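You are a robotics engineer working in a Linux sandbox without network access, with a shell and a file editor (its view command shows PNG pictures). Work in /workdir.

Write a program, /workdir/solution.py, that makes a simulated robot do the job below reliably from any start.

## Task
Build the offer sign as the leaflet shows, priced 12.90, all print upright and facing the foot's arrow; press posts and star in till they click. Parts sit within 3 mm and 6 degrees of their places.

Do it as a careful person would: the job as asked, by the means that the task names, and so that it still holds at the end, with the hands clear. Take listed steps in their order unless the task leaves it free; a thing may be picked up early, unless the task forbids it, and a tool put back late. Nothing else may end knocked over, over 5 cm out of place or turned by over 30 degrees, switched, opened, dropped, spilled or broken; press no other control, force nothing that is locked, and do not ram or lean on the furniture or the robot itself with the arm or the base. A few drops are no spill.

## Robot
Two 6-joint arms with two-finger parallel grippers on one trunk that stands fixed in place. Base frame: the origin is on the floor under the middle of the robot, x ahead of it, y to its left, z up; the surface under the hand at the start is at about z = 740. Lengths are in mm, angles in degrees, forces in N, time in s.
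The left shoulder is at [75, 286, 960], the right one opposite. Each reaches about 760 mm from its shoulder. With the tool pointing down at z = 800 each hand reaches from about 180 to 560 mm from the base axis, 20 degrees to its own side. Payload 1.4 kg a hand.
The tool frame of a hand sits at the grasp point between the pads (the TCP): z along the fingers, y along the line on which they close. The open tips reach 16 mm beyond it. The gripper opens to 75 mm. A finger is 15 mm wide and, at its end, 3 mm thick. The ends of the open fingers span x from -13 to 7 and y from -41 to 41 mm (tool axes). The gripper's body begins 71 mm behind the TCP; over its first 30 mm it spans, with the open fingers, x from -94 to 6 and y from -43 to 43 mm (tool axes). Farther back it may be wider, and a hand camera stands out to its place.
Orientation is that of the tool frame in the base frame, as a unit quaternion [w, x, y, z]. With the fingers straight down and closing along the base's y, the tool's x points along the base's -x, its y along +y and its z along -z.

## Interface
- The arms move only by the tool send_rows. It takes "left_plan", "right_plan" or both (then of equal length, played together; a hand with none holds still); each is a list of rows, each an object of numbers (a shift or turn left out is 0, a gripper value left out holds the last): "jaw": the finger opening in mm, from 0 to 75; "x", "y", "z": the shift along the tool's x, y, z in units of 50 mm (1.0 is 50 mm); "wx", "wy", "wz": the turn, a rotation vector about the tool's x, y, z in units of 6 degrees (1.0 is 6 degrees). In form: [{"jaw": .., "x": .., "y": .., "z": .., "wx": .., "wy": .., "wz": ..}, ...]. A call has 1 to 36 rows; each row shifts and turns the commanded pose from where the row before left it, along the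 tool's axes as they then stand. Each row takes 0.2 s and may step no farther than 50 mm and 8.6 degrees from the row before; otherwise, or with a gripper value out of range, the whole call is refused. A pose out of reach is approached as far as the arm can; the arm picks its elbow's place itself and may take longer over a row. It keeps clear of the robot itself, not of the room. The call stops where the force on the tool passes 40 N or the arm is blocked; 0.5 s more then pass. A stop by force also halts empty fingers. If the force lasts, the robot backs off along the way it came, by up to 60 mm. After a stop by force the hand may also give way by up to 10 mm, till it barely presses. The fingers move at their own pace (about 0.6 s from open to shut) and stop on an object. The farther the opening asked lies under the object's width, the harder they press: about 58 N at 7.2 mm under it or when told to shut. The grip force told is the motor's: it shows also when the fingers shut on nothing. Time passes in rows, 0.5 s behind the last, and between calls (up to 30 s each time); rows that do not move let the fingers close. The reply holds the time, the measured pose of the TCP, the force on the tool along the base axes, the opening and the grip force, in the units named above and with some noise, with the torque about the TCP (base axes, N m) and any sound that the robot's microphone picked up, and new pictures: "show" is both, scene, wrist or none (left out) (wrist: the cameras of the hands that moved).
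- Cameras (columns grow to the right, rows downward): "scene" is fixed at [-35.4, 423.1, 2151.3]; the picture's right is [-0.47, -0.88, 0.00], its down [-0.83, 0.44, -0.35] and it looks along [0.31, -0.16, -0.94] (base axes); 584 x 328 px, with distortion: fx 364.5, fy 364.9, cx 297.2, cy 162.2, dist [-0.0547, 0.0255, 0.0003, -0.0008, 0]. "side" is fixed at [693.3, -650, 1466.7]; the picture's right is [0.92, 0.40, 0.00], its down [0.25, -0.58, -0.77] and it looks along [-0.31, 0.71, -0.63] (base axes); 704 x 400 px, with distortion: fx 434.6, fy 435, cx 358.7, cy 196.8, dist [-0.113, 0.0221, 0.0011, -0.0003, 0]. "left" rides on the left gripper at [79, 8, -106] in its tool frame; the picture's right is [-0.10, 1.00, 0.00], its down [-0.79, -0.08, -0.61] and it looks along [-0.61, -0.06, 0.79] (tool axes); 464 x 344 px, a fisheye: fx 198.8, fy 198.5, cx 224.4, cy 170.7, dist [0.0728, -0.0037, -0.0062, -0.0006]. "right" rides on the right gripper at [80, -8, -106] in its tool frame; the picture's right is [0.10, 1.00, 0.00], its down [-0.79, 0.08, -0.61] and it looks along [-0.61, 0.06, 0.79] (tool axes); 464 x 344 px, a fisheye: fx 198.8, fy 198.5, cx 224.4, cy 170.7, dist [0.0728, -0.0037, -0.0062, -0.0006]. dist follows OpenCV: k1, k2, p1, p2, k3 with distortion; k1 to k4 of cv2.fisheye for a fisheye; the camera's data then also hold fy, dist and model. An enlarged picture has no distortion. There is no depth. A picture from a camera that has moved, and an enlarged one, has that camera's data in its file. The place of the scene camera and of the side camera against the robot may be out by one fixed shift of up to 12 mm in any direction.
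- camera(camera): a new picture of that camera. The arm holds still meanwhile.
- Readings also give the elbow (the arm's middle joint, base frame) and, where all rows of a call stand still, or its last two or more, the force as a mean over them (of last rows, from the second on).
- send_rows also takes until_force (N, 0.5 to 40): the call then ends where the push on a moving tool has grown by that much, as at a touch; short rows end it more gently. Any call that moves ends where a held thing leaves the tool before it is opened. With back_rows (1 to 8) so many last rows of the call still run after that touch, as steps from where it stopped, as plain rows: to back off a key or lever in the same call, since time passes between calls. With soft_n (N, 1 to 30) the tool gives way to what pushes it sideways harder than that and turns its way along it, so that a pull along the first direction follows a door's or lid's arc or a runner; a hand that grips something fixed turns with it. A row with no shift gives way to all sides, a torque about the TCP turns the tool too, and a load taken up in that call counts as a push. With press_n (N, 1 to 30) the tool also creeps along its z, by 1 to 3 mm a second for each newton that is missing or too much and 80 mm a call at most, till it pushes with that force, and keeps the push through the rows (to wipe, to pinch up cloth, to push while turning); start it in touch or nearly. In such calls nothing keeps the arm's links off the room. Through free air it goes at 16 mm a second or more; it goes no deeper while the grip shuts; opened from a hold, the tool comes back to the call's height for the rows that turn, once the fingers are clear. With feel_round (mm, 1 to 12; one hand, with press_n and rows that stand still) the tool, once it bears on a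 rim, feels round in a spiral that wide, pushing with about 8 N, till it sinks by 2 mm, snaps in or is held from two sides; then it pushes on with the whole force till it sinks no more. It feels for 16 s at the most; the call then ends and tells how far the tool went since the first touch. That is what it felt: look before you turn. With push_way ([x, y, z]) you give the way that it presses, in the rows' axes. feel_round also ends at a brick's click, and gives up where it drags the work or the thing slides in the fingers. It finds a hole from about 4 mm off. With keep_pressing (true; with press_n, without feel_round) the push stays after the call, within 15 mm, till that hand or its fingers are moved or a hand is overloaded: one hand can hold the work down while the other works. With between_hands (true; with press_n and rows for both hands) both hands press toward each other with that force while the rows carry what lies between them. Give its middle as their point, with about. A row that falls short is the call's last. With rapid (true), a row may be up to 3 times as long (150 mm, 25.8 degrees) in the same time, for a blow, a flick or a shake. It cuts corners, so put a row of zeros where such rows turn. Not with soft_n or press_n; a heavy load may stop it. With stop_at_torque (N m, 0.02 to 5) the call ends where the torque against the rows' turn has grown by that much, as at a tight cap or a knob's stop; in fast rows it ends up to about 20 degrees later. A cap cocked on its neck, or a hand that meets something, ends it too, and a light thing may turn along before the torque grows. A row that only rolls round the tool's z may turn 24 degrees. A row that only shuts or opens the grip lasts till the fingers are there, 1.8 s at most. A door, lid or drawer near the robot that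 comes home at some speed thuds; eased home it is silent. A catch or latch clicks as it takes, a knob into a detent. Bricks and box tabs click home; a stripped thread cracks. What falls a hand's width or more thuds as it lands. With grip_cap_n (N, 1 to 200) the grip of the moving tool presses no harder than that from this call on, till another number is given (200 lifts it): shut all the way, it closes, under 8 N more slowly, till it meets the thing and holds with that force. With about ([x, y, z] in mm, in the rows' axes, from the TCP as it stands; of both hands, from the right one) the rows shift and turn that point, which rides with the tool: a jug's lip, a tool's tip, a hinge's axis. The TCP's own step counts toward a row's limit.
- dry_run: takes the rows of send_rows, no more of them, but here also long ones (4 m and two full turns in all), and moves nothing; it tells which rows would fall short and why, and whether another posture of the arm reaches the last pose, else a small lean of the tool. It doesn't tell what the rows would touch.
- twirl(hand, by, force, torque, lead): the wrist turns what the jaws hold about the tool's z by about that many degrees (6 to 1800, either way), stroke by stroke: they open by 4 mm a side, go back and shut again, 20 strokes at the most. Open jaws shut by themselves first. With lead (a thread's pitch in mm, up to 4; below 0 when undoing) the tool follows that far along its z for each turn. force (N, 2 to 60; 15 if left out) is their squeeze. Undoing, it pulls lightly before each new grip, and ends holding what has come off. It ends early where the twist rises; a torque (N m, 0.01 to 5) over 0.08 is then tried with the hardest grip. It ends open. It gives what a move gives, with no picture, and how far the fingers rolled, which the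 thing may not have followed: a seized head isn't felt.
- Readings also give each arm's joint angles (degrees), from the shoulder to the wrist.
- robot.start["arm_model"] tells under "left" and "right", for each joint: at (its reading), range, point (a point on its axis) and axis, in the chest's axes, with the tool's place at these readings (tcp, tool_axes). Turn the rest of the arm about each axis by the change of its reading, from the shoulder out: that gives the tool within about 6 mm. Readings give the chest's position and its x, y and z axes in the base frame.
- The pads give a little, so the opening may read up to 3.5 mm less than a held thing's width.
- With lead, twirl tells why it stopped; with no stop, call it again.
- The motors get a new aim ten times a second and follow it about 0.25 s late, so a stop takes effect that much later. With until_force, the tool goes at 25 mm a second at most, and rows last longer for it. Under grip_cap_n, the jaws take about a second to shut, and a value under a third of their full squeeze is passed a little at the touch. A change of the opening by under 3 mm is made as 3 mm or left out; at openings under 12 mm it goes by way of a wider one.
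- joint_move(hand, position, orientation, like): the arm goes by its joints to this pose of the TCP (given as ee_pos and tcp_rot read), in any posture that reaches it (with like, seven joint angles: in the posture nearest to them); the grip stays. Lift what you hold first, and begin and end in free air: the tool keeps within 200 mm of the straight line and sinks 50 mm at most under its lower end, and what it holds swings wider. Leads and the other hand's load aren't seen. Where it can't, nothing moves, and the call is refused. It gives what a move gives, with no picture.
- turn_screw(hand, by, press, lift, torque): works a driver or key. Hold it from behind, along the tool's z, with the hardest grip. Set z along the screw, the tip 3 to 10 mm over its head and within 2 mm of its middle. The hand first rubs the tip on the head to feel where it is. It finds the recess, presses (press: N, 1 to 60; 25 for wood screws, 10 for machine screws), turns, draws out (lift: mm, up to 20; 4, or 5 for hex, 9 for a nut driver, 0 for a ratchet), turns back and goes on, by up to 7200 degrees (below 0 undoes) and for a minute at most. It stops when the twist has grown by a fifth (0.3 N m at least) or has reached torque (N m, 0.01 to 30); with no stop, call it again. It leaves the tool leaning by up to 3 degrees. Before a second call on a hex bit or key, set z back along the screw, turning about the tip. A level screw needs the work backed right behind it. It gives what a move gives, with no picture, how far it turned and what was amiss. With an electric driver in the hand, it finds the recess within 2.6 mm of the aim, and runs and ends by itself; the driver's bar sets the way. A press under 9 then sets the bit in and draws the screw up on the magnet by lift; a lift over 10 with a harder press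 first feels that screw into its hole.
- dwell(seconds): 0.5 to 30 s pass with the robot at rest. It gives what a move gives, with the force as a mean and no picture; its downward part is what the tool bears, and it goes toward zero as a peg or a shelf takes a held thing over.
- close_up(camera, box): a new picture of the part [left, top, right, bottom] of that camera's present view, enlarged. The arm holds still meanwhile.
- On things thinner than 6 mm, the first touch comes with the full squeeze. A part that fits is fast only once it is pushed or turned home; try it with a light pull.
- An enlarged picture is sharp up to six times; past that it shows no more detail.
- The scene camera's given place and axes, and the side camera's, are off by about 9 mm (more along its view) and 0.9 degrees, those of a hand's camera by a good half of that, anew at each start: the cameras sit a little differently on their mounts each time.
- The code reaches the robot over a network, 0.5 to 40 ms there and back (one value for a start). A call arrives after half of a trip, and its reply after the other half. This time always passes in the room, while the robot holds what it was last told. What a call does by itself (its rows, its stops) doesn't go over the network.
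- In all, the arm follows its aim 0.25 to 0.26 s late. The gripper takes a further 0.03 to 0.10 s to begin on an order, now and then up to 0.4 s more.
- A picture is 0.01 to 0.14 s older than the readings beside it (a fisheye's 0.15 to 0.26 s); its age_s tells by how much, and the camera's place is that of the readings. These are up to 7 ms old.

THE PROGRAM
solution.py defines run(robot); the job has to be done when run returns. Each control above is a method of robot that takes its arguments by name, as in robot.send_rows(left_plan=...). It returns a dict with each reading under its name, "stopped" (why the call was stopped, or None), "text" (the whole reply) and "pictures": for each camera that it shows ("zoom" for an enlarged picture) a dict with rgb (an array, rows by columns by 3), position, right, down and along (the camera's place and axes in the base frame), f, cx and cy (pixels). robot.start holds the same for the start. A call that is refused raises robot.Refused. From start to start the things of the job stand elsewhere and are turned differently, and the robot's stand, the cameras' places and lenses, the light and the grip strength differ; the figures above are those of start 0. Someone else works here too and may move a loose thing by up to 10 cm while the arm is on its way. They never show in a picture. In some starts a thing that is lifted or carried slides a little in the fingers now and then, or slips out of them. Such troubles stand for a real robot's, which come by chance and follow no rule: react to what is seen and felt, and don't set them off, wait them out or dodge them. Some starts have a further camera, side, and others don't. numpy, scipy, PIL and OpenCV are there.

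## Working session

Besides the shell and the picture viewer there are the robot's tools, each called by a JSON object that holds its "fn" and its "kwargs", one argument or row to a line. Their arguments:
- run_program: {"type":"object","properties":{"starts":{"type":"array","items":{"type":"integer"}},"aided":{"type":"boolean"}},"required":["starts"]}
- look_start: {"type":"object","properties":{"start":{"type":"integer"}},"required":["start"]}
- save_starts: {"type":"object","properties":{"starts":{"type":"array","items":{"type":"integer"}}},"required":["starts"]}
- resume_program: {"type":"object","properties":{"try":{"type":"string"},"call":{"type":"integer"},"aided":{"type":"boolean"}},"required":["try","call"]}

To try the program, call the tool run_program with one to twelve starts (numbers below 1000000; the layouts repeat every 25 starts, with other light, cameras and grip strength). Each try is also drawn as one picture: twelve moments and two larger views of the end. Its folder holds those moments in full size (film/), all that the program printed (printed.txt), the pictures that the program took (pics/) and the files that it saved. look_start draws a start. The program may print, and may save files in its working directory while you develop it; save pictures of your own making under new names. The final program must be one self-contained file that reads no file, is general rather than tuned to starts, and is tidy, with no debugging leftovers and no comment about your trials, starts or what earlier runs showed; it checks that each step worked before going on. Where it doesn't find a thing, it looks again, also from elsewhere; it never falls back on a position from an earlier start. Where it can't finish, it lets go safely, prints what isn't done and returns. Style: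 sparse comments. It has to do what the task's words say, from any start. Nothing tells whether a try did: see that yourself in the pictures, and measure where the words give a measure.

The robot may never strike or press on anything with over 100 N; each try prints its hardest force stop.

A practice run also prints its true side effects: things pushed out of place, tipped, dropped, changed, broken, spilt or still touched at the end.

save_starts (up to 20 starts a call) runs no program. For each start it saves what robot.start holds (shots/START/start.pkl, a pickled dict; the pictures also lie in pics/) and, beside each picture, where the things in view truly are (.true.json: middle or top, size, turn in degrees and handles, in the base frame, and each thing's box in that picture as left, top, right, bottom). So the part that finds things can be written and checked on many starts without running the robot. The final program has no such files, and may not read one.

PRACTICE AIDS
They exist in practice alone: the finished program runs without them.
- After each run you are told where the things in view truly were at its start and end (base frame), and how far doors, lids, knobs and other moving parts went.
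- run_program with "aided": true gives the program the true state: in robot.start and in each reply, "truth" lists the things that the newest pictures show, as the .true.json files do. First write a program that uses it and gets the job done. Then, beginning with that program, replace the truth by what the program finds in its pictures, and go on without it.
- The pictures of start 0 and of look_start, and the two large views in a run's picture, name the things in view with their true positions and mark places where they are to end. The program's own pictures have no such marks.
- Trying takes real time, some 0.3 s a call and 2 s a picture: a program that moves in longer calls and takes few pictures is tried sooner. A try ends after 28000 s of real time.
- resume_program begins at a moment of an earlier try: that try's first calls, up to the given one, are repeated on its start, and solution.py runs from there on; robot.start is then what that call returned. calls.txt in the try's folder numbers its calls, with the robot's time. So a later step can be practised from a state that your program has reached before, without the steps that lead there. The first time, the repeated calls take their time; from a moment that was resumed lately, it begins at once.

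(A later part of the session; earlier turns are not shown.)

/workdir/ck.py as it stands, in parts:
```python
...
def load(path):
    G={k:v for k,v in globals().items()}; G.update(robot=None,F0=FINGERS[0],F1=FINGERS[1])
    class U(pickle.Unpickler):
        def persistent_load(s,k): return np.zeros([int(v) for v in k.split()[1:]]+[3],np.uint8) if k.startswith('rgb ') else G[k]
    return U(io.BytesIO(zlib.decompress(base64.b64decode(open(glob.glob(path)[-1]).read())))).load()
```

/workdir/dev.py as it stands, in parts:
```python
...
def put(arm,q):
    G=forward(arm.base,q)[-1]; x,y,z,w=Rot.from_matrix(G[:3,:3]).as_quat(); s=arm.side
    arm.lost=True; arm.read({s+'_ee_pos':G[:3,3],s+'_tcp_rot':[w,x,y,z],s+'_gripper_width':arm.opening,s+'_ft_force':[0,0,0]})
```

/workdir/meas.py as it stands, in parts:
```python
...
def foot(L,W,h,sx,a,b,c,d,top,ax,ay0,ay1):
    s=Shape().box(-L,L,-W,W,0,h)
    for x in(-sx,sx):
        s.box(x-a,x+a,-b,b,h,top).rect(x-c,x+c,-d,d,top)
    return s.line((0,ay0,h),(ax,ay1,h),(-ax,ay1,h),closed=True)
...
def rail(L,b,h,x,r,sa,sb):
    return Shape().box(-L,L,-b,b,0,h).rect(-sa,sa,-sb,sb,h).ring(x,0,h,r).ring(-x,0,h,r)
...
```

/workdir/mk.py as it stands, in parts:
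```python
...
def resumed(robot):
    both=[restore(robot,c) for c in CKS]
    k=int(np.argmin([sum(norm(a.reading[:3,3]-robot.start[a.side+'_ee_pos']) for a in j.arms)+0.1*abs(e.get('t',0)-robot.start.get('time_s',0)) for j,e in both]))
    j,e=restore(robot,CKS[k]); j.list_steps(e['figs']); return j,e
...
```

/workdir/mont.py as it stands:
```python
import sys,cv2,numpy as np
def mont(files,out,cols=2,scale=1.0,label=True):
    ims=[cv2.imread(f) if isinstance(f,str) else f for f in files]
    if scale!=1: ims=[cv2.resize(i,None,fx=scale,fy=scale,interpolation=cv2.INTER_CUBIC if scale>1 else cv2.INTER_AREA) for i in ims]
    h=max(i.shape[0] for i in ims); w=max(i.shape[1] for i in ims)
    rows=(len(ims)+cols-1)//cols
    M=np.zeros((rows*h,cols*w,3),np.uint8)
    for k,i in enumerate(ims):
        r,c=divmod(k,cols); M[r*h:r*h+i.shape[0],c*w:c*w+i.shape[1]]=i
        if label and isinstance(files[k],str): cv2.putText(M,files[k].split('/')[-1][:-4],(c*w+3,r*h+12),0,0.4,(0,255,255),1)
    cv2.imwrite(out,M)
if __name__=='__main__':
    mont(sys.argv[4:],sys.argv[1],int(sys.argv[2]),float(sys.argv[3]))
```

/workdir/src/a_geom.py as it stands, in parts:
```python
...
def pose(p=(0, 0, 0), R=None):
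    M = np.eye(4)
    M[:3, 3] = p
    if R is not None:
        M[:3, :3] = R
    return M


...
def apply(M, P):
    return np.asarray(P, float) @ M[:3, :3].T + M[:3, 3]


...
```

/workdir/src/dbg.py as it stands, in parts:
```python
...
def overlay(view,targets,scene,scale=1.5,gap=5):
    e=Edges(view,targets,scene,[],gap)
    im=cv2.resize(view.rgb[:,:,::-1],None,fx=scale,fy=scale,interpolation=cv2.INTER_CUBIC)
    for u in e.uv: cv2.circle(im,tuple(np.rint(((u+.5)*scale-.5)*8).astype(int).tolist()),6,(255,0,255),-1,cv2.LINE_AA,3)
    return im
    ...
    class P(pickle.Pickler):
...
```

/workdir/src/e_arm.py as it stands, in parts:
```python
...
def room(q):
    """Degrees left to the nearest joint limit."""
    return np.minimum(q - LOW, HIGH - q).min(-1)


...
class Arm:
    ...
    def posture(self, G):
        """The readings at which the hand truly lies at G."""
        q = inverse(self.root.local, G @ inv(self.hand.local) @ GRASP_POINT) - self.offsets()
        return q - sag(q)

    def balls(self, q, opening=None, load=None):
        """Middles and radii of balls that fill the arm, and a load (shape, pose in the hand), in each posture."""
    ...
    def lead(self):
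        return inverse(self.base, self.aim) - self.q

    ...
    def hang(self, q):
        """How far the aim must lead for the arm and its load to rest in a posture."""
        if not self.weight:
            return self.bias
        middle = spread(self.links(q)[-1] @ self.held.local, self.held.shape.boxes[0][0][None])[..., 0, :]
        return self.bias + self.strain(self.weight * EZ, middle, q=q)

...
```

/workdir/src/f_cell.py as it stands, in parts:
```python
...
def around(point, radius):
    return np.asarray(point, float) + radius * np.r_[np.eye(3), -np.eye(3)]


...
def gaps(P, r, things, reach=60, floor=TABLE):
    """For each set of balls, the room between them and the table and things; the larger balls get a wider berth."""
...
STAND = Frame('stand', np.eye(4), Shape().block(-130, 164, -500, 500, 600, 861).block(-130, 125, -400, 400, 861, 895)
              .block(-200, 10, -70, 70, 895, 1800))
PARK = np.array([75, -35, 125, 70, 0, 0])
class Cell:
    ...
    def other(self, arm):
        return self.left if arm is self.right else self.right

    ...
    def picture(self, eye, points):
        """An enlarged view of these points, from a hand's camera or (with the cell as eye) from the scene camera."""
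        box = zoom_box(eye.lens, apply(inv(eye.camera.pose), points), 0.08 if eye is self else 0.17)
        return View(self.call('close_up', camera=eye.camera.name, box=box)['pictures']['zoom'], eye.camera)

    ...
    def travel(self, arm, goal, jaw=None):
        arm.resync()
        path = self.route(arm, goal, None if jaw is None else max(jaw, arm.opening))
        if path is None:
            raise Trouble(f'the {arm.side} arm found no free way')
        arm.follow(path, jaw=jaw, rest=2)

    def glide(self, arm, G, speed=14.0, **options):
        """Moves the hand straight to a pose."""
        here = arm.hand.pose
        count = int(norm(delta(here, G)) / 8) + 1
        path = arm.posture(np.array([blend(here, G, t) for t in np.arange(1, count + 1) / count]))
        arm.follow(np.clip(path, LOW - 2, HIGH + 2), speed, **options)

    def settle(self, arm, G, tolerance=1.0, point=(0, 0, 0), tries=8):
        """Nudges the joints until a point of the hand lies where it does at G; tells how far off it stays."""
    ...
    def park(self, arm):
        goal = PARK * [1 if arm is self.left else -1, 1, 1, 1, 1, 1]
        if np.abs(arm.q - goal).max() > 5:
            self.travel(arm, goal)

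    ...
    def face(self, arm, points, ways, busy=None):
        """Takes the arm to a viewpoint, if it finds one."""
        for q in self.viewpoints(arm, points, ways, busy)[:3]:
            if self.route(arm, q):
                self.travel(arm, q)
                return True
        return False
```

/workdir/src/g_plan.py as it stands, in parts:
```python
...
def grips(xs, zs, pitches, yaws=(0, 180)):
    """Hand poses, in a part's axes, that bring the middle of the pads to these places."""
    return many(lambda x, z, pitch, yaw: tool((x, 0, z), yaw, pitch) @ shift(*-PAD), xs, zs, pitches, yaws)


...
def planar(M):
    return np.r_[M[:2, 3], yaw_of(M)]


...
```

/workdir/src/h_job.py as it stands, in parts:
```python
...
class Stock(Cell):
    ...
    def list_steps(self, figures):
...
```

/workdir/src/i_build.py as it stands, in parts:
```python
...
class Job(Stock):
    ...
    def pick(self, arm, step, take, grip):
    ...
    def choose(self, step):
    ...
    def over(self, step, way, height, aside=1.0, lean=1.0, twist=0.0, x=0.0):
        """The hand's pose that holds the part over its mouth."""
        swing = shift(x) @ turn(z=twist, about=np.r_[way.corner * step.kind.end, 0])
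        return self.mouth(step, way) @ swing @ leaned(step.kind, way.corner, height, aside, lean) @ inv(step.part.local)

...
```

```bash
cd /workdir && cat lg.sh mk.py dev.py ck.py t2.py ed.py; ls runs | tail -20; ls runs/030_start8 | head -50; cat mock.py | head -40
```

```text
#!/bin/bash
# lg.sh RUN [pattern]
grep -E "${2:-==|hover [0-9]|guide|seated \[|click|TROUBLE|!}" runs/$1/log.txt | sed 's/^\[\([0-9]*\) [0-9]*s\]/\1/; s/  */ /g; s/\[ /[/g; s/ hand \[.*//; s/\. \]/]/g' | cut -c1-${W:-140}
import sys,glob
parts=[open(f).read().rstrip('\n')+'\n' for f in sorted(glob.glob('/workdir/src/[a-z]_*.py'))]
for f in sys.argv[1:]:
    if f.endswith('.py'): parts.append(open('/workdir/'+f).read())
cks=[sorted(glob.glob('/workdir/runs/'+f.replace(':','/ck_*')+'.b64'))[-1] for f in sys.argv[1:] if not f.endswith('.py')]
if cks:
    print(cks)
    parts.append('CKS='+repr([open(c).read() for c in cks])+'''
def resumed(robot):
    both=[restore(robot,c) for c in CKS]
    k=int(np.argmin([sum(norm(a.reading[:3,3]-robot.start[a.side+'_ee_pos']) for a in j.arms)+0.1*abs(e.get('t',0)-robot.start.get('time_s',0)) for j,e in both]))
    j,e=restore(robot,CKS[k]); j.list_steps(e['figs']); return j,e
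''')
open('/workdir/solution.py','w').write('\n\n'.join(parts))
compile(open('/workdir/solution.py').read(),'s','exec')
import pickle,json,glob,sys,time,os
for f in sorted(glob.glob('/workdir/src/[a-z]_*.py')): exec(compile(open(f).read(),f,'exec'))
from mont import mont
np.set_printoptions(precision=2,suppress=True,linewidth=170)
def campose(p):
    R=np.array([p['right'],p['down'],p['along']],float).T; u,_,v=np.linalg.svd(R); return pose(p['position'],u@v)
def overlay(view,targets,scene,scale=2,gap=5):
    e=Edges(view,targets,scene,[],gap)
    im=cv2.resize(view.rgb[:,:,::-1],None,fx=scale,fy=scale,interpolation=cv2.INTER_CUBIC)
    for u in e.uv: cv2.circle(im,tuple(np.rint(((u+.5)*scale-.5)*8).astype(int).tolist()),6,(255,0,255),-1,cv2.LINE_AA,3)
    return im
def truth(s):
    th={}
    for f in glob.glob(f'/workdir/shots/{s}/pics/*.true.json'):
        for t in json.load(open(f))['things']: th.setdefault(t['name'],{})[tuple(t['centre'])]=t
    return {k:list(v.values()) for k,v in th.items()}
from scipy.spatial.transform import Rotation as Rot
def rpose(r,h):
    q=r[h+'_tcp_rot']; return pose(r[h+'_ee_pos'],Rot.from_quat([q[1],q[2],q[3],q[0]]).as_matrix())
def true_scene(s):
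    T=truth(s)
    if 'post block' not in T:
        a,b=T['sign post'][:2]; T['post block']=[dict(centre=(np.array(a['centre'])+b['centre'])/2,yaw=a['yaw'])]
    g=lambda n:flat(*T[n][0]['centre'][:2],T[n][0]['yaw']); c=spread(.4,.4,.05,.02,.02,.4)
    foot=Frame('foot',g('sign foot'),FOOT,cov=c); rail=Frame('rail',g('top rail'),RAIL,cov=c); cas=Frame('cas',g('price cassette'),CASSETTE,cov=c)
    pb=Frame('pb',g('post block'),POST_BLOCK,cov=c); tb=Frame('tb',g('tile block'),TILE_BLOCK,cov=c); sb=Frame('sb',g('name slat'),SLAT_BLOCK,cov=c)
    kids=[Frame('post',shift(x,0,8),POST,pb) for x in(-40,40)]+[Frame('tile',shift(x,y,8),TILE,tb) for x in(-70,0,70) for y in(-32,32)]
    kids+=[Frame('name',shift(0,0,8),NAME,sb),Frame('header',shift(0,55,8),HEADER,sb),Frame('star',shift(0,-55,8),STAR,sb)]
    return [foot,rail,cas,pb,tb,sb],kids
def log(*a): print(*a)
def trace(*a): pass
def put(arm,q):
    G=forward(arm.base,q)[-1]; x,y,z,w=Rot.from_matrix(G[:3,:3]).as_quat(); s=arm.side
    arm.lost=True; arm.read({s+'_ee_pos':G[:3,3],s+'_tcp_rot':[w,x,y,z],s+'_gripper_width':arm.opening,s+'_ft_force':[0,0,0]})
from dev import *
import io,base64,zlib,types
def load(path):
    G={k:v for k,v in globals().items()}; G.update(robot=None,F0=FINGERS[0],F1=FINGERS[1])
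    class U(pickle.Unpickler):
        def persistent_load(s,k): return np.zeros([int(v) for v in k.split()[1:]]+[3],np.uint8) if k.startswith('rgb ') else G[k]
    return U(io.BytesIO(zlib.decompress(base64.b64decode(open(glob.glob(path)[-1]).read())))).load()
from mock import *
for s in range(13):
    j=mock(s); things=j.without(j.foot,j.rail); P=foot_places(j,j.foot,j.steps,things,j.table,[j.foot]); t2=time.time()
    for k in range(min(len(P),6)):
        path=slide_path(j,j.foot,P[k],things,j.table)
        if path is not None: break
    out=[]
    while path is not None:
        a,g,n=best_stroke(j,path,things); out.append((a.side[0],int(n))); path=path[n-2:] if n<len(path) else None
    W=[st.best(j,flat(*P[k]),{a:st.takes(j,a,[j.foot]) for a in j.arms},things) for st in j.steps]
    print(s,planar(j.foot.pose).round(),'->',k,P[k],out,'%.1f'%(time.time()-t2),' | '.join(show(j,st,w) for st,w in zip(j.steps,W) if not w or w.merit<14 or norm(delta(w.take,w.grip)[3:])>1))
def sub(p,*pairs):
    p='/workdir/'+p; s=open(p).read()
    for a,b in zip(pairs[::2],pairs[1::2]):
        assert s.count(a)==1,(p,a,s.count(a)); s=s.replace(a,b)
    open(p,'w').write(s)
def between(p,a,b,new):
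    p='/workdir/'+p; s=open(p).read(); assert s.count(a)==1,(p,a,s.count(a)); i=s.index(a); k=s.index(b,i+1) if b else len(s)
    open(p,'w').write(s[:i]+new+s[k:])
020_start0
021_start0
022_start2
023_start0
024_start2
025_start0
025_start2
025_start9
026_start2
027_start0
028_start2
029_start0
030_start1
030_start3
030_start4
030_start5
030_start6
030_start7
030_start8
030_start9
calls.txt
ck_0042_survey.b64
ck_0125_step0.b64
ck_0172_step1.b64
ck_0211_step2.b64
ck_0251_step3.b64
ck_0290_step4.b64
ck_0352_step5.b64
ck_0391_step6.b64
ck_0437_step7.b64
ck_0487_step8.b64
ck_0526_step9.b64
ck_0562_step10.b64
film
film.png
log.txt
o_001_search_scene.jpg
o_002_search_scene.jpg
o_003_search_scene.jpg
o_004_mount_left.jpg
o_005_tour_left.jpg
o_006_tour_left.jpg
o_007_tour_left.jpg
o_008_tour_left.jpg
o_009_mount_right.jpg
o_010_tour_right.jpg
o_011_tour_right.jpg
o_012_tour_right.jpg
o_013_tour_right.jpg
o_014_tiles_right.jpg
o_015_stock_scene.jpg
o_016_stock_scene.jpg
o_017_stock_scene.jpg
o_018_near_left.jpg
o_019_close_left.jpg
o_020_held_left.jpg
o_021_rail_left.jpg
o_022_near_left.jpg
o_023_close_left.jpg
o_024_foot_left.jpg
o_025_stock_scene.jpg
o_026_stock_scene.jpg
o_027_stock_scene.jpg
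o_028_search_scene.jpg
o_029_search_scene.jpg
o_030_search_scene.jpg
o_031_near_left.jpg
o_032_close_left.jpg
o_033_foot_left.jpg
o_034_near_right.jpg
from lay import *
class R:
    class Refused(Exception): pass
LEAF={1:(700,345,-82),3:(745,335,-82),5:(668,362,-97),7:(708,368,-85),8:(658,311,-83),10:(675,355,-88),11:(700,385,-87),12:(655,372,-88)}
def mock(s,steps=None):
    r=R(); r.start=pickle.load(open(f'shots/{s}/start.pkl','rb')); j=Job(r); T=TT(s)
    j.foot.local=T['sign foot']; j.rail.local=T['top rail']; j.cassette.local=T['price cassette']; j.leaflet.local=flat(*LEAF.get(s,(700,370,-88)))
    for b in j.blocks: b.local=T[b.name]
    j.things=[j.leaflet,j.foot,j.rail,j.cassette,*j.blocks,j.name,j.header,j.star,*j.tiles,*j.posts]
    fx=min(outline(*j.things)[:,0].min()-15,240); j.table=np.array([[-1,0,fx],[1,0,-900],[0,1,-650],[0,-1,-520.]])
    j.list_steps(dict(zip('951027',j.tiles))); return j
def show(j,st,w):
    if not w: return st.part.name[:6]+' NONE'
    p=apply(w.grip,PAD); pit=np.degrees(np.arcsin(-w.grip[2,0])); yaw=np.degrees(np.arctan2(-w.grip[0,1],w.grip[1,1]))
    return f"{st.part.name[:4]} {w.arm.side[0]} m{w.merit:.0f} x{p[0]:.0f} z{p[2]:.0f} y{yaw:.0f} p{pit:.0f} r{norm(delta(w.take,w.grip)[3:]):.0f} s{w.short:.0f}"
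if __name__=='__main__':
  for s in map(int,sys.argv[1:]):
    t=time.time(); j=mock(s); t1=time.time()
    things=j.without(j.foot,j.rail); P=foot_places(j,j.foot,j.steps,things,j.table,[j.foot]); t2=time.time()
    print(s,planar(j.foot.pose).round(),'->',P[:3].tolist(),'t %.1f %.1f'%(t1-t,t2-t1))
    F=flat(*P[0]); print('   ',' | '.join(show(j,st,st.best(j,F,{a:st.takes(j,a,[j.foot]) for a in j.arms},things)) for st in j.steps))
    path=slide_path(j,j.foot,P[0],things,j.table); out=[]
    while path is not None:
        a,g,n=best_stroke(j,path,things); out.append((a.side,n)); path=path[n-2:] if n<len(path) else None
    print('   ',out,'%.1f'%(time.time()-t2))
```

View /workdir/start0/pics/000_side.png

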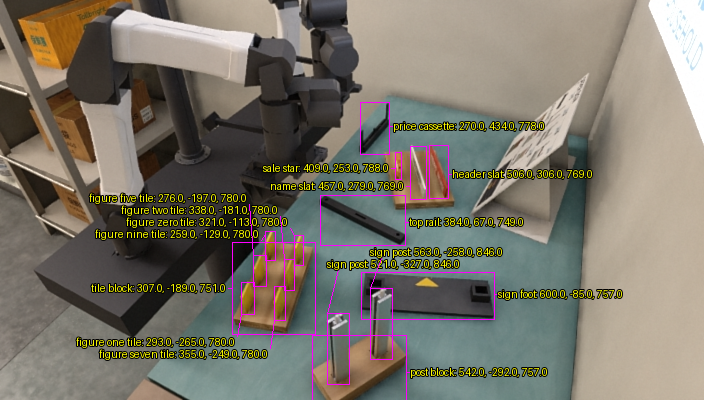

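```bash
cd /workdir && W=170 ./lg.sh 030_start9 . | tail -32; ls runs/030_start9/film; W=170 ./lg.sh 030_start6 . | grep -n -B4 -A2 TROUBLE | head -30
```

```text
761 hover 6 miss 21.2 seen [0.6 -0.8 0.9] at [5.2 -24.3 0.2]
770 fit#186 mouth d7.7 leaf 69/69 foot 53/45 post 79/78 postb 59/59
770 hover 6 miss 9.3 seen [-1.4 2.5 0.1] at [-8.2 -5.1 -19.6]
779 fit#188 mouth d3.6 leaf 72/72 foot 59/56 post 82/82 postb 66/64
779 hover 6 miss 10.9 seen [0. -0.1 0.6] at [-6.2 -9.4 -20.8]
780 guide -3 1 1 0 0 0 1.5 [-7. -8.6 -20.7] [11.1 6.7 0.8]
785 fit#190 hover d1.8 leaf 68/68 foot 79/76 post 78/78 postb 74/74 tileb 70/70 tile 39/39 tile 30/30 tile 42/42 tile 38/38 tile 38/38 post 55/55
794 fit#192 mouth d4.8 leaf 60/60 foot 51/48 post 80/80 postb 68/65
794 hover 6 miss 12.5 seen [0.9 -0.2 1] at [-7.6 -11.2 -20.7]
803 fit#194 mouth d2.7 leaf 68/68 foot 56/42 post 79/79 postb 64/61
803 hover 6 miss 11.7 seen [-0.6 0. 0.2] at [-7.8 -11.2 -20.6]
812 fit#196 mouth d2.3 leaf 73/73 foot 54/40 post 83/83 postb 68/65
812 hover 6 miss 12.2 seen [-0.1 0.3 0.1] at [-7.6 -11.5 -20.6]
813 guide -3 1 1 0 0 0 1.5 [-8.3 -11. -20.6] [10.9 7.1 0.2]
818 fit#198 hover d2.4 leaf 69/69 foot 78/76 post 78/78 postb 68/68 tileb 69/58 tile 38/38 tile 25/25 tile 40/40 tile 39/39 tile 34/34 post 59/59
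827 fit#200 mouth d4.3 leaf 61/61 foot 48/42 post 78/58 postb 67/65
827 hover 6 miss 12.8 seen [0.7 -0.5 0.8] at [-7.8 -12.4 -20.6]
836 fit#202 mouth d2.9 leaf 69/69 foot 46/39 post 80/61 postb 66/66
836 hover 6 miss 12.5 seen [-0.3 -0.1 -0.2] at [-7.9 -12.5 -20.6]
845 fit#204 mouth d3.8 leaf 68/68 foot 46/41 post 80/80 postb 65/62
845 hover 6 miss 13.3 seen [-0.2 0.4 0.4] at [-7.8 -12.7 -20.7]
846 guide -3 1 1 0 0 0 1.5 [-8.9 -12.4 -20.9] [11.2 7. 0.5]
851 fit#206 hover d1.6 leaf 68/68 foot 69/69 post 79/79 postb 68/68 tileb 53/53 tile 34/34 tile 27/27 tile 39/39 tile 41/41 tile 30/30 post 49/49
860 fit#208 mouth d3.7 leaf 71/71 foot 58/46 post 81/81 postb 66/66
860 hover 6 miss 12.6 seen [0.4 -0.6 0.8] at [0.2 -12.1 -20.9]
869 fit#210 mouth d3.1 leaf 74/74 foot 53/39 post 82/82 postb 68/68
869 hover 6 miss 13.5 seen [-0.7 0.3 0.2] at [-0.6 -12.9 -21]
878 fit#212 mouth d5.6 leaf 68/68 foot 61/52 post 68/65 postb 68/68
878 hover 6 miss 16.4 seen [1.5 -2.4 -0.6] at [1.1 -22.1 -10.6]
879 guide -3 1 1 0 0 0 1.5 [-0.4 -22.1 -5.7] [11.3 5.7 -0.8]
882 TROUBLE the post does not go in
882 GAVE UP the post does not go in
00_0s.png
01_39s.png
02_75s.png
03_114s.png
04_162s.png
05_235s.png
06_359s.png
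07_492s.png
08_643s.png
09_757s.png
10_886s.png
11_992s.png
22-57 in
23-65 fit#21 rail d3.2 slatb 82/82 names 61/61 top 66/66
24-68 fit#22 near d3.2 leaf 37/37 foot 70/69 tileb 77/77 tile 38/38 postb 59/59
25-70 fit#23 close d2.6 foot 23/18
26:70 TROUBLE the foot is not where it was
27-87 fit#24 stock d5.2 leaf 65/62 foot 62/60 slatb 82/76 names 72/72 heads 47/47 star 16/16 tileb 85/78 tile 54/52 tile 56/56 tile 37/37 tile 42/42 tile 45/45 tile 46/46 po
28-87 foot goal [420. 0. 90.]
29-91 fit#27 near d2.1 leaf 41/41 foot 71/71 tileb 74/74 tile 34/34
30-93 fit#28 close d4.2 foot 21/13
31:93 TROUBLE the foot is not where it was
32-109 fit#29 stock d2.7 leaf 65/62 foot 62/61 slatb 83/78 names 73/73 heads 48/48 star 20/20 tileb 86/78 tile 52/50 tile 58/58 tile 29/29 tile 44/44 tile 46/46 tile 46/46 p
33-109 foot goal [420. 0. 90.]
--
55-169 guide -6 0 1 0 1 1 2 [1.8 -0.1 6.3] [8.2 -5.9 0.1]
56-170 guide -7 0 0 0 0.8 0.8 2.5 [2.3 0.6 8.6] [-0.4 0.2 0.1]
57-171 guide -22 0 0 0 0 0 3 [-0.3 -0.7 19.5] [0.2 0.2 -0.1]
58-174 ! send_rows stopped in row 4 (right hand): the arm was blocked; the commanded pose is now the measured one ['stops so far: 1', 'stopped in row 4 (right hand): the arm
59:174 TROUBLE the right arm was stopped: stopped in row 4 (right hand): the arm was blocked; the commanded pose is now the measured one
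60-175 ! send_rows None ['stops so far: 1']
61-176 ! send_rows None ['stops so far: 1']
--
91-205 ! send_rows None ['stops so far: 1']
92-206 ! send_rows None ['stops so far: 1']
93-207 ! send_rows None ['stops so far: 1']
94-208 ! send_rows stopped in row 4 (right hand): the arm was blocked; the commanded pose is now the measured one ['heard: snap', 'stops so far: 2', 'stopped in row 4 (right
95:208 TROUBLE the right arm was stopped: stopped in row 4 (right hand): the arm was blocked; the commanded pose is now the measured one
96-209 ! send_rows None ['stops so far: 2']
97-210 ! send_rows None ['stops so far: 2']
--
130-241 guide -22 0 0 0 0 0 3 [-0. -0. 19.6] [0.2 0.2 -0.1]
```

```bash
cd /workdir && python3 mont.py v/m.png 2 1 runs/030_start9/film/09_757s.png runs/030_start9/o_208*.jpg runs/030_start6/o_023_close*.jpg runs/030_start6/o_028_close*.jpg; python3 -c "
import cv2;print(cv2.imread('v/m.png').shape)"
```

```text
(1392, 1392, 3)
```

View /workdir/v/m.png

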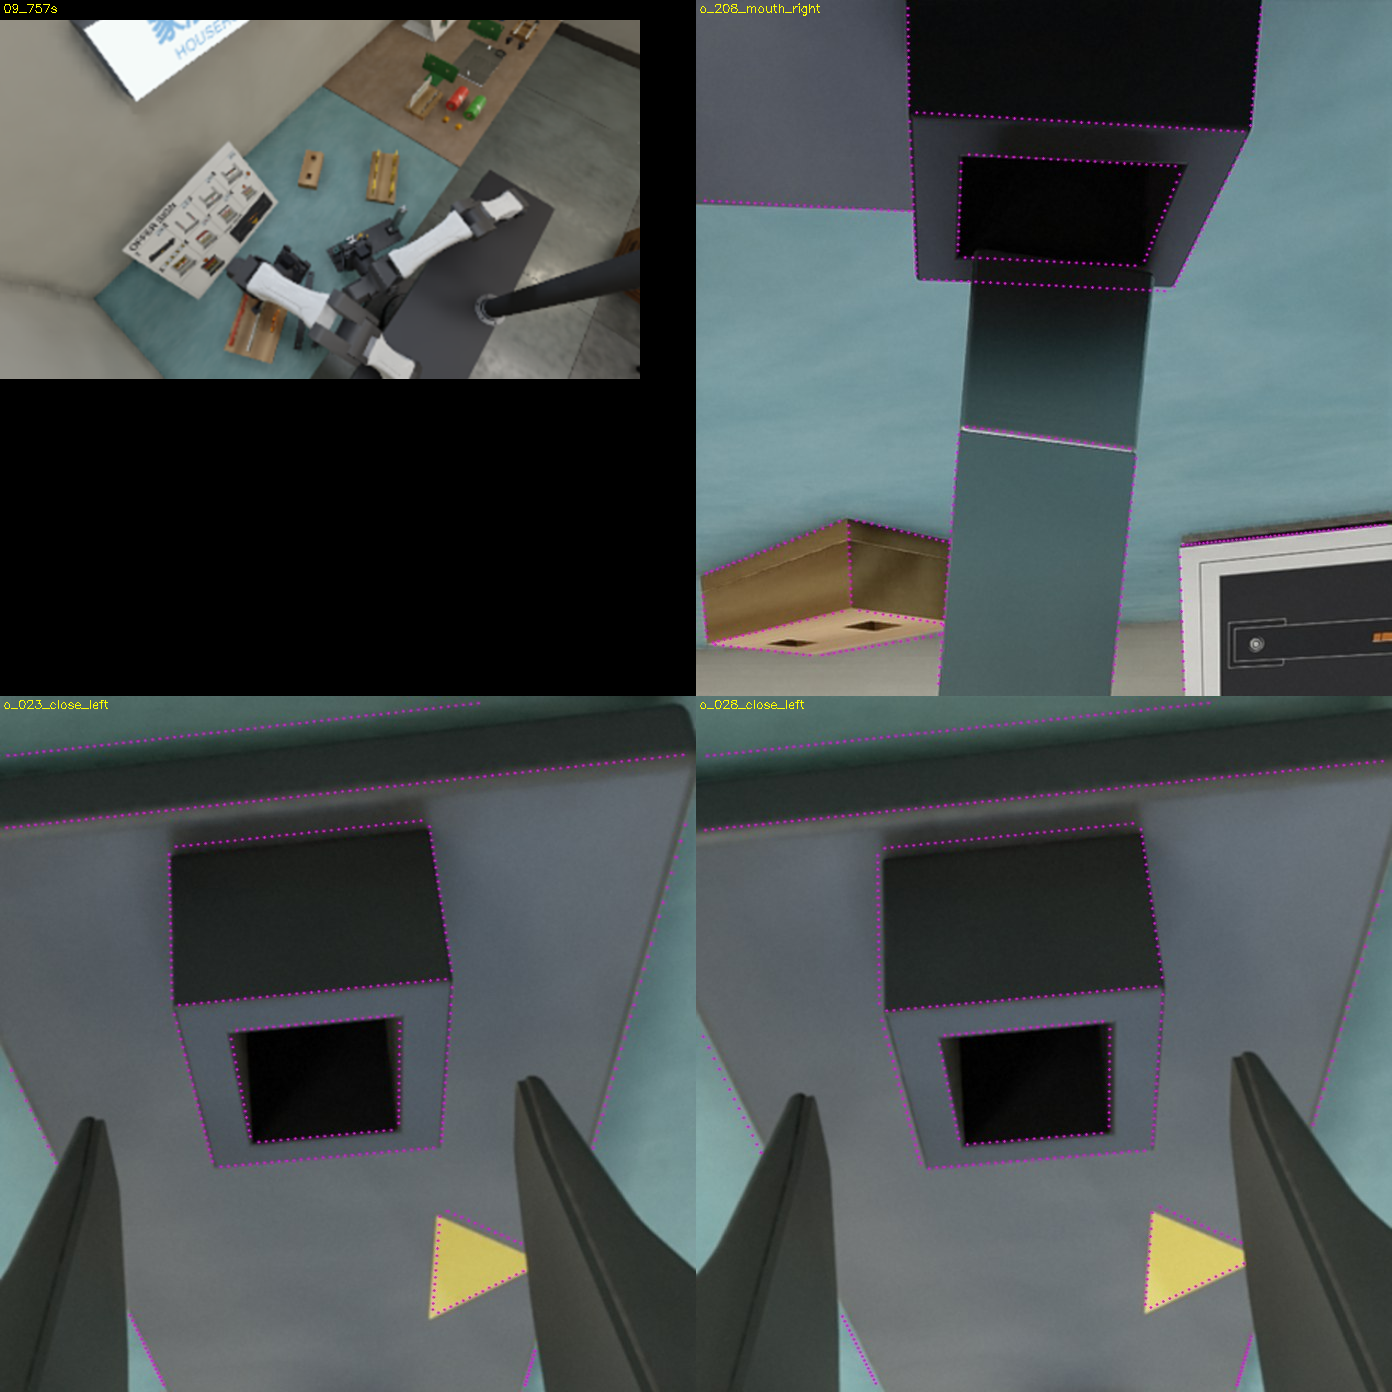

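```bash
cd /workdir && W=170 ./lg.sh 030_start9 '==|foot \[|foot goal|stock \[|TROUBLE|!' | head -30; cat > t9.py <<'E'
from ck import *
j,e,c=load('runs/030_start9/ck_*step1.b64'); j.list_steps(e['figs'])
def say(*a):print(*a)
st=j.steps[1]; print(planar(j.foot.pose))
for arm in j.arms: put(arm,PARK*[1 if arm is j.left else -1,1,1,1,1,1])
w=j.choose(st); arm=w.arm
for K in st.keys[[k for k,r in enumerate(st.rows) if np.allclose(st.kind.grips[r[0]],w.grip) and np.allclose(r[1],w.seat) and np.allclose(r[2],w.corner)][0]]:
    q=arm.posture(j.foot.pose@K); P,r=arm.balls(q,24)
    print(q,room(q),[(t.name,int(gaps(P[:,r>33],r[r>33],[t],floor=0)[0]),int(gaps(P[:,r<33],r[r<33],[t],floor=0)[0])) for t in j.things+[STAND] if gaps(P,r,[t],floor=0)[0]<40], gaps(P,r,[]))
E
python3 t9.py
```

```text
45 foot goal [345. 25. 70.]
84 foot [354.2 27.4 66.2] [360.0, 25.0, 757.0]
84 == post right m22 x0 z172 yaw90 p60 r0 s0 [-1. 1.]
125 ! send_rows None ['heard: snap']
131 == post right m24 x0 z70 yaw90 p60 r0 s0 [1. -1.]
284 TROUBLE the post does not go in
296 stock [('post block', False, array([-33.9, 87.4, -3.8]))]
433 TROUBLE the post does not go in
582 TROUBLE the post does not go in
732 TROUBLE the post does not go in
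882 TROUBLE the post does not go in
[354.81  26.77  66.36]
== post right m23 x0 z70 yaw90 p60 r0 s0 [1. 1.]
[63.71 57.03 50.09 60.43 53.73 85.27] 24.569700838379575 [] [60.]
[63.71 58.21 54.25 55.08 53.73 85.27] 29.73484793235177 [('price cassette', 60, 34)] [60.]
[66.49 71.3  36.67 68.46 62.14 88.93] 12.669090378832273 [('foot', 60, 39), ('price cassette', 60, 25)] [45.14]
```

```bash
cd /workdir && sed -n '160,164p' runs/030_start9/calls.txt | cut -c1-400; W=170 ./lg.sh 030_start9 . | awk '$1>=131 && $1<=200' | head -24; python3 mont.py v/m.png 2 1.2 runs/030_start9/film/0[56]*.png runs/030_start9/o_207*.jpg  runs/030_start9/o_209*.jpg
```

```text
160 282.0 s send_rows
161 282.9 s send_rows
162 282.9 s close_up
163 282.9 s close_up
164 284.9 s send_rows
131 fit#34 seated d5.4 foot 71/65 tileb 78/78 tile 70/70 tile 71/71 tile 66/66 tile 64/64 tile 65/65 tile 65/65 postb 78/78 post 85/85
131 seated [0. 0. 0. -0.1 0. 0]
131 == post right m24 x0 z70 yaw90 p60 r0 s0 [1. -1.]
136 fit#36 near d4.1 leaf 48/47 postb 86/86 post 70/70
138 fit#37 close d5.0 postb 83/83 post 72/72
144 grasp miss [0.2 0.5 1. -0.1 -0.1 0]
145 shut 23.7 [1.8 -0.7 1.2 -0.2 0. 0.1]
147 lifted 23.7 [2.1 0.2 3.2 0.1 -0.4 -0.2]
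148 fit#38 held d3.6 leaf 45/45 postb 79/79 post 71/71
148 in
154 fit#39 hover d5.5 leaf 73/63 foot 67/62 tileb 74/74 tile 56/56 tile 37/37 tile 37/37 postb 4/4 post 72/72 tile 34/34 tile 35/35 post 67/67
163 fit#41 mouth d6.7 leaf 80/80 foot 60/54 postb 10/10 post 76/76
163 hover 6 miss 14.6 seen [-0.3 2.8 1.2] at [-9. -10.9 -21.3]
172 fit#43 mouth d5.2 leaf 78/78 foot 60/58 postb 9/9 post 73/73
172 hover 6 miss 13.5 seen [0.1 0.4 1.3] at [-9.3 -10.9 -21.3]
181 fit#45 mouth d2.4 leaf 80/80 foot 61/56 postb 9/9 post 73/73
181 hover 6 miss 13.6 seen [-0.1 0.4 -0.2] at [-9.3 -12.1 -21.5]
182 guide -3 1 1 0 0 0 1.5 [-10.3 -11.8 -22.1] [11.2 7.5 0.4]
187 fit#47 hover d1.9 leaf 76/69 foot 77/71 tileb 71/71 postb 5/5 post 72/72 tile 38/38 tile 29/29 tile 36/36 tile 39/39 tile 36/36 post 71/71
196 fit#49 mouth d5.6 leaf 80/80 foot 47/34 postb 10/10 post 74/74
196 hover 6 miss 11.9 seen [1. -0.3 2.2] at [-6.8 -9.4 -20.2]
```

View /workdir/v/m.png

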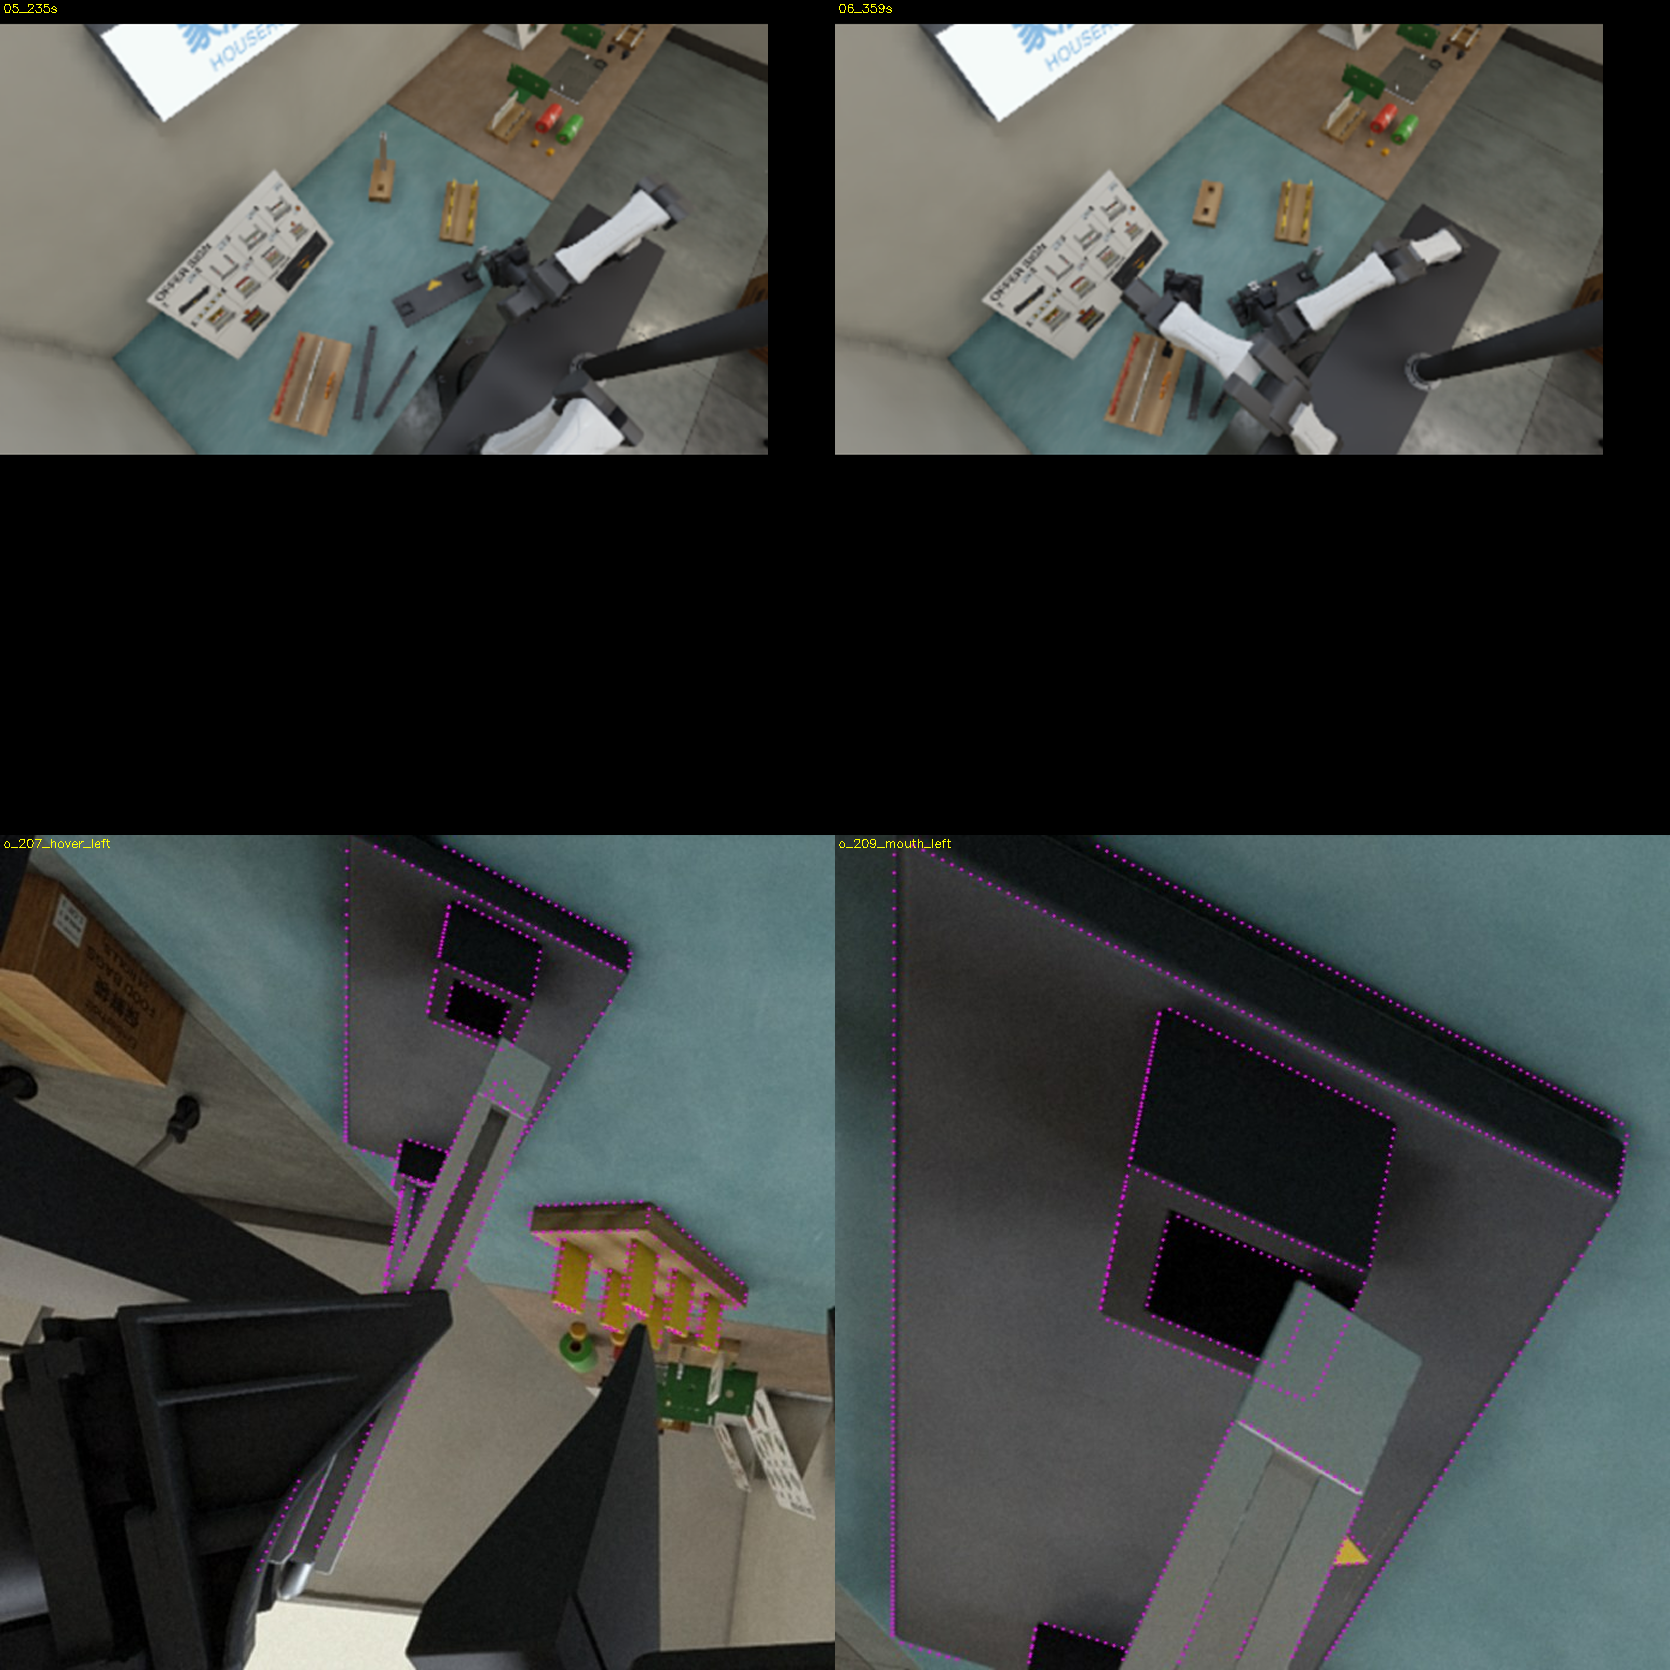

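```bash
cd /workdir && cat > ex/e7.py <<'E'
def run(robot):
    j,e=resumed(robot); st=j.steps[1]
    way=st.way=j.choose(st); arm=way.arm; j.park(j.other(arm)); j.pick(arm,st,way.take,way.grip)
    j.travel(arm, arm.posture(j.over(st, way, 25)))
    for h in (25,15,6,0):
        G=j.over(st,way,h); j.glide(arm,G,5,free=False); j.settle(arm,G,1,tries=4)
        say(h,'q',arm.q,'want',arm.posture(G)-arm.q,'lead',arm.lead(),'hang',arm.hang(arm.q),'F',arm.force)
    say('cam',apply(arm.hand.pose,(88,0,-118)),planar(j.cassette.pose),planar(j.rail.pose))
    for name,P in (('scene',around(apply(arm.hand.pose,(44,0,-118)),170)),):
        v=j.picture(j,P); cv2.imwrite('a.jpg',overlay(v,j.things,j.things))
    P=around(apply(arm.hand.pose,(44,0,-118)),120)
    for k,w in enumerate([(1,0.5,0.4),(0,1,0.4)]):
        if j.face(j.left,P,[w]): v=j.picture(j.left,P); cv2.imwrite('b%d.jpg'%k,overlay(v,j.things,j.things))
E
python3 mk.py src/dbg.py ex/e7.py 030_start9:step1
```

```text
['/workdir/runs/030_start9/ck_0131_step1.b64']
```

{"fn": "resume_program", "kwargs": {
  "try": "030_start9",
  "call": 131,
  "aided": true
}}

```text
start 9: the program crashed; ended at 252 s after 7 calls; force stops 0; side effects: none; picture: runs/031_start9/film.png
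truly, at the start (base frame, mm): sign foot middle [540.0, 65.0, 757.0], turned 58.0 degrees; name slat middle [478.0, 427.0, 769.0], turned -65.0 degrees; header slat middle [528.0, 450.0, 769.0], turned -65.0 degrees; price cassette middle [304.0, 296.0, 778.0], turned -84.0 degrees; figure nine tile middle [400.0, -184.0, 780.0], turned -62.0 degrees; figure one tile middle [465.0, -308.0, 780.0], turned -62.0 degrees; figure zero tile middle [457.0, -154.0, 780.0], turned -62.0 degrees; figure two tile middle [490.0, -216.0, 780.0], turned -62.0 degrees; top rail middle [385.0, 120.0, 749.0], turned -91.0 degrees; sign post middle [748.0, -204.0, 846.0], turned -58.0 degrees; sign post middle [705.0, -137.0, 846.0], turned -58.0 degrees; sale star middle [428.0, 404.0, 788.0], turned -65.0 degrees; figure five tile middle [433.0, -246.0, 780.0], turned -62.0 degrees; tile block middle [461.0, -231.0, 751.0], turned -62.0 degrees; figure seven tile middle [522.0, -278.0, 780.0], turned -62.0 degrees; slat block middle [478.0, 427.0, 750.0], turned -65.0 degrees
truly, at the end (base frame, mm): sign foot middle [360.0, 25.0, 757.0], turned 66.0 degrees; name slat middle [478.0, 427.0, 769.0], turned -65.0 degrees; header slat middle [528.0, 450.0, 769.0], turned -65.0 degrees; price cassette middle [304.0, 296.0, 778.0], turned -84.0 degrees; figure nine tile middle [400.0, -184.0, 780.0], turned -62.0 degrees; figure one tile middle [465.0, -308.0, 780.0], turned -62.0 degrees; figure zero tile middle [457.0, -154.0, 780.0], turned -62.0 degrees; figure two tile middle [490.0, -216.0, 780.0], turned -62.0 degrees; top rail middle [387.0, 321.0, 749.0], turned -61.0 degrees; sign post middle [748.0, -204.0, 846.0], turned -58.0 degrees; sign post middle [317.0,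 -72.0, 851.0], turned -114.0 degrees; sale star middle [428.0, 404.0, 788.0], turned -65.0 degrees; post block middle [727.0, -170.0, 757.0], turned -58.0 degrees; figure seven tile middle [522.0, -278.0, 780.0], turned -62.0 degrees; tile block middle [461.0, -231.0, 751.0], turned -62.0 degrees; figure five tile middle [433.0, -246.0, 780.0], turned -62.0 degrees
Traceback (most recent call last):
  File "solution.py", line 1917, in run
    way=st.way=j.choose(st); arm=way.arm; j.park(j.other(arm)); j.pick(arm,st,way.take,way.grip)
                                                                ~~~~~~^^^^^^^^^^^^^^^^^^^^^^^^^^
  File "solution.py", line 1665, in pick
    self.grasp(arm, part, take, width_in(grip, step.kind.size), step.sideways)
    ~~~~~~~~~~^^^^^^^^^^^^^^^^^^^^^^^^^^^^^^^^^^^^^^^^^^^^^^^^^^^^^^^^^^^^^^^^
  File "solution.py", line 1562, in grasp
    self.look([arm], around(apply(goal(), PAD), 45), [thing], tag='close')
    ~~~~~~~~~^^^^^^^^^^^^^^^^^^^^^^^^^^^^^^^^^^^^^^^^^^^^^^^^^^^^^^^^^^^^^
  File "solution.py", line 1551, in look
    raise Trouble(f'the {group[0].name} is not where it was')
<run_path>.Trouble: the post is not where it was
```

```bash
cd /workdir && cat runs/031_start9/log.txt; python3 mont.py v/m.png 2 1 runs/031_start9/o_*.jpg
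```

```text
[131 0s] == post right m24 x0 z70 yaw90 p60 r0 s0 [ 1. -1.]
[136 250s]   fit#1 near d3.9 leaf 49/46 postb 88/88 post 74/74
[138 252s]   fit#2 close d1.9 postb 53/40 post 0/0
```

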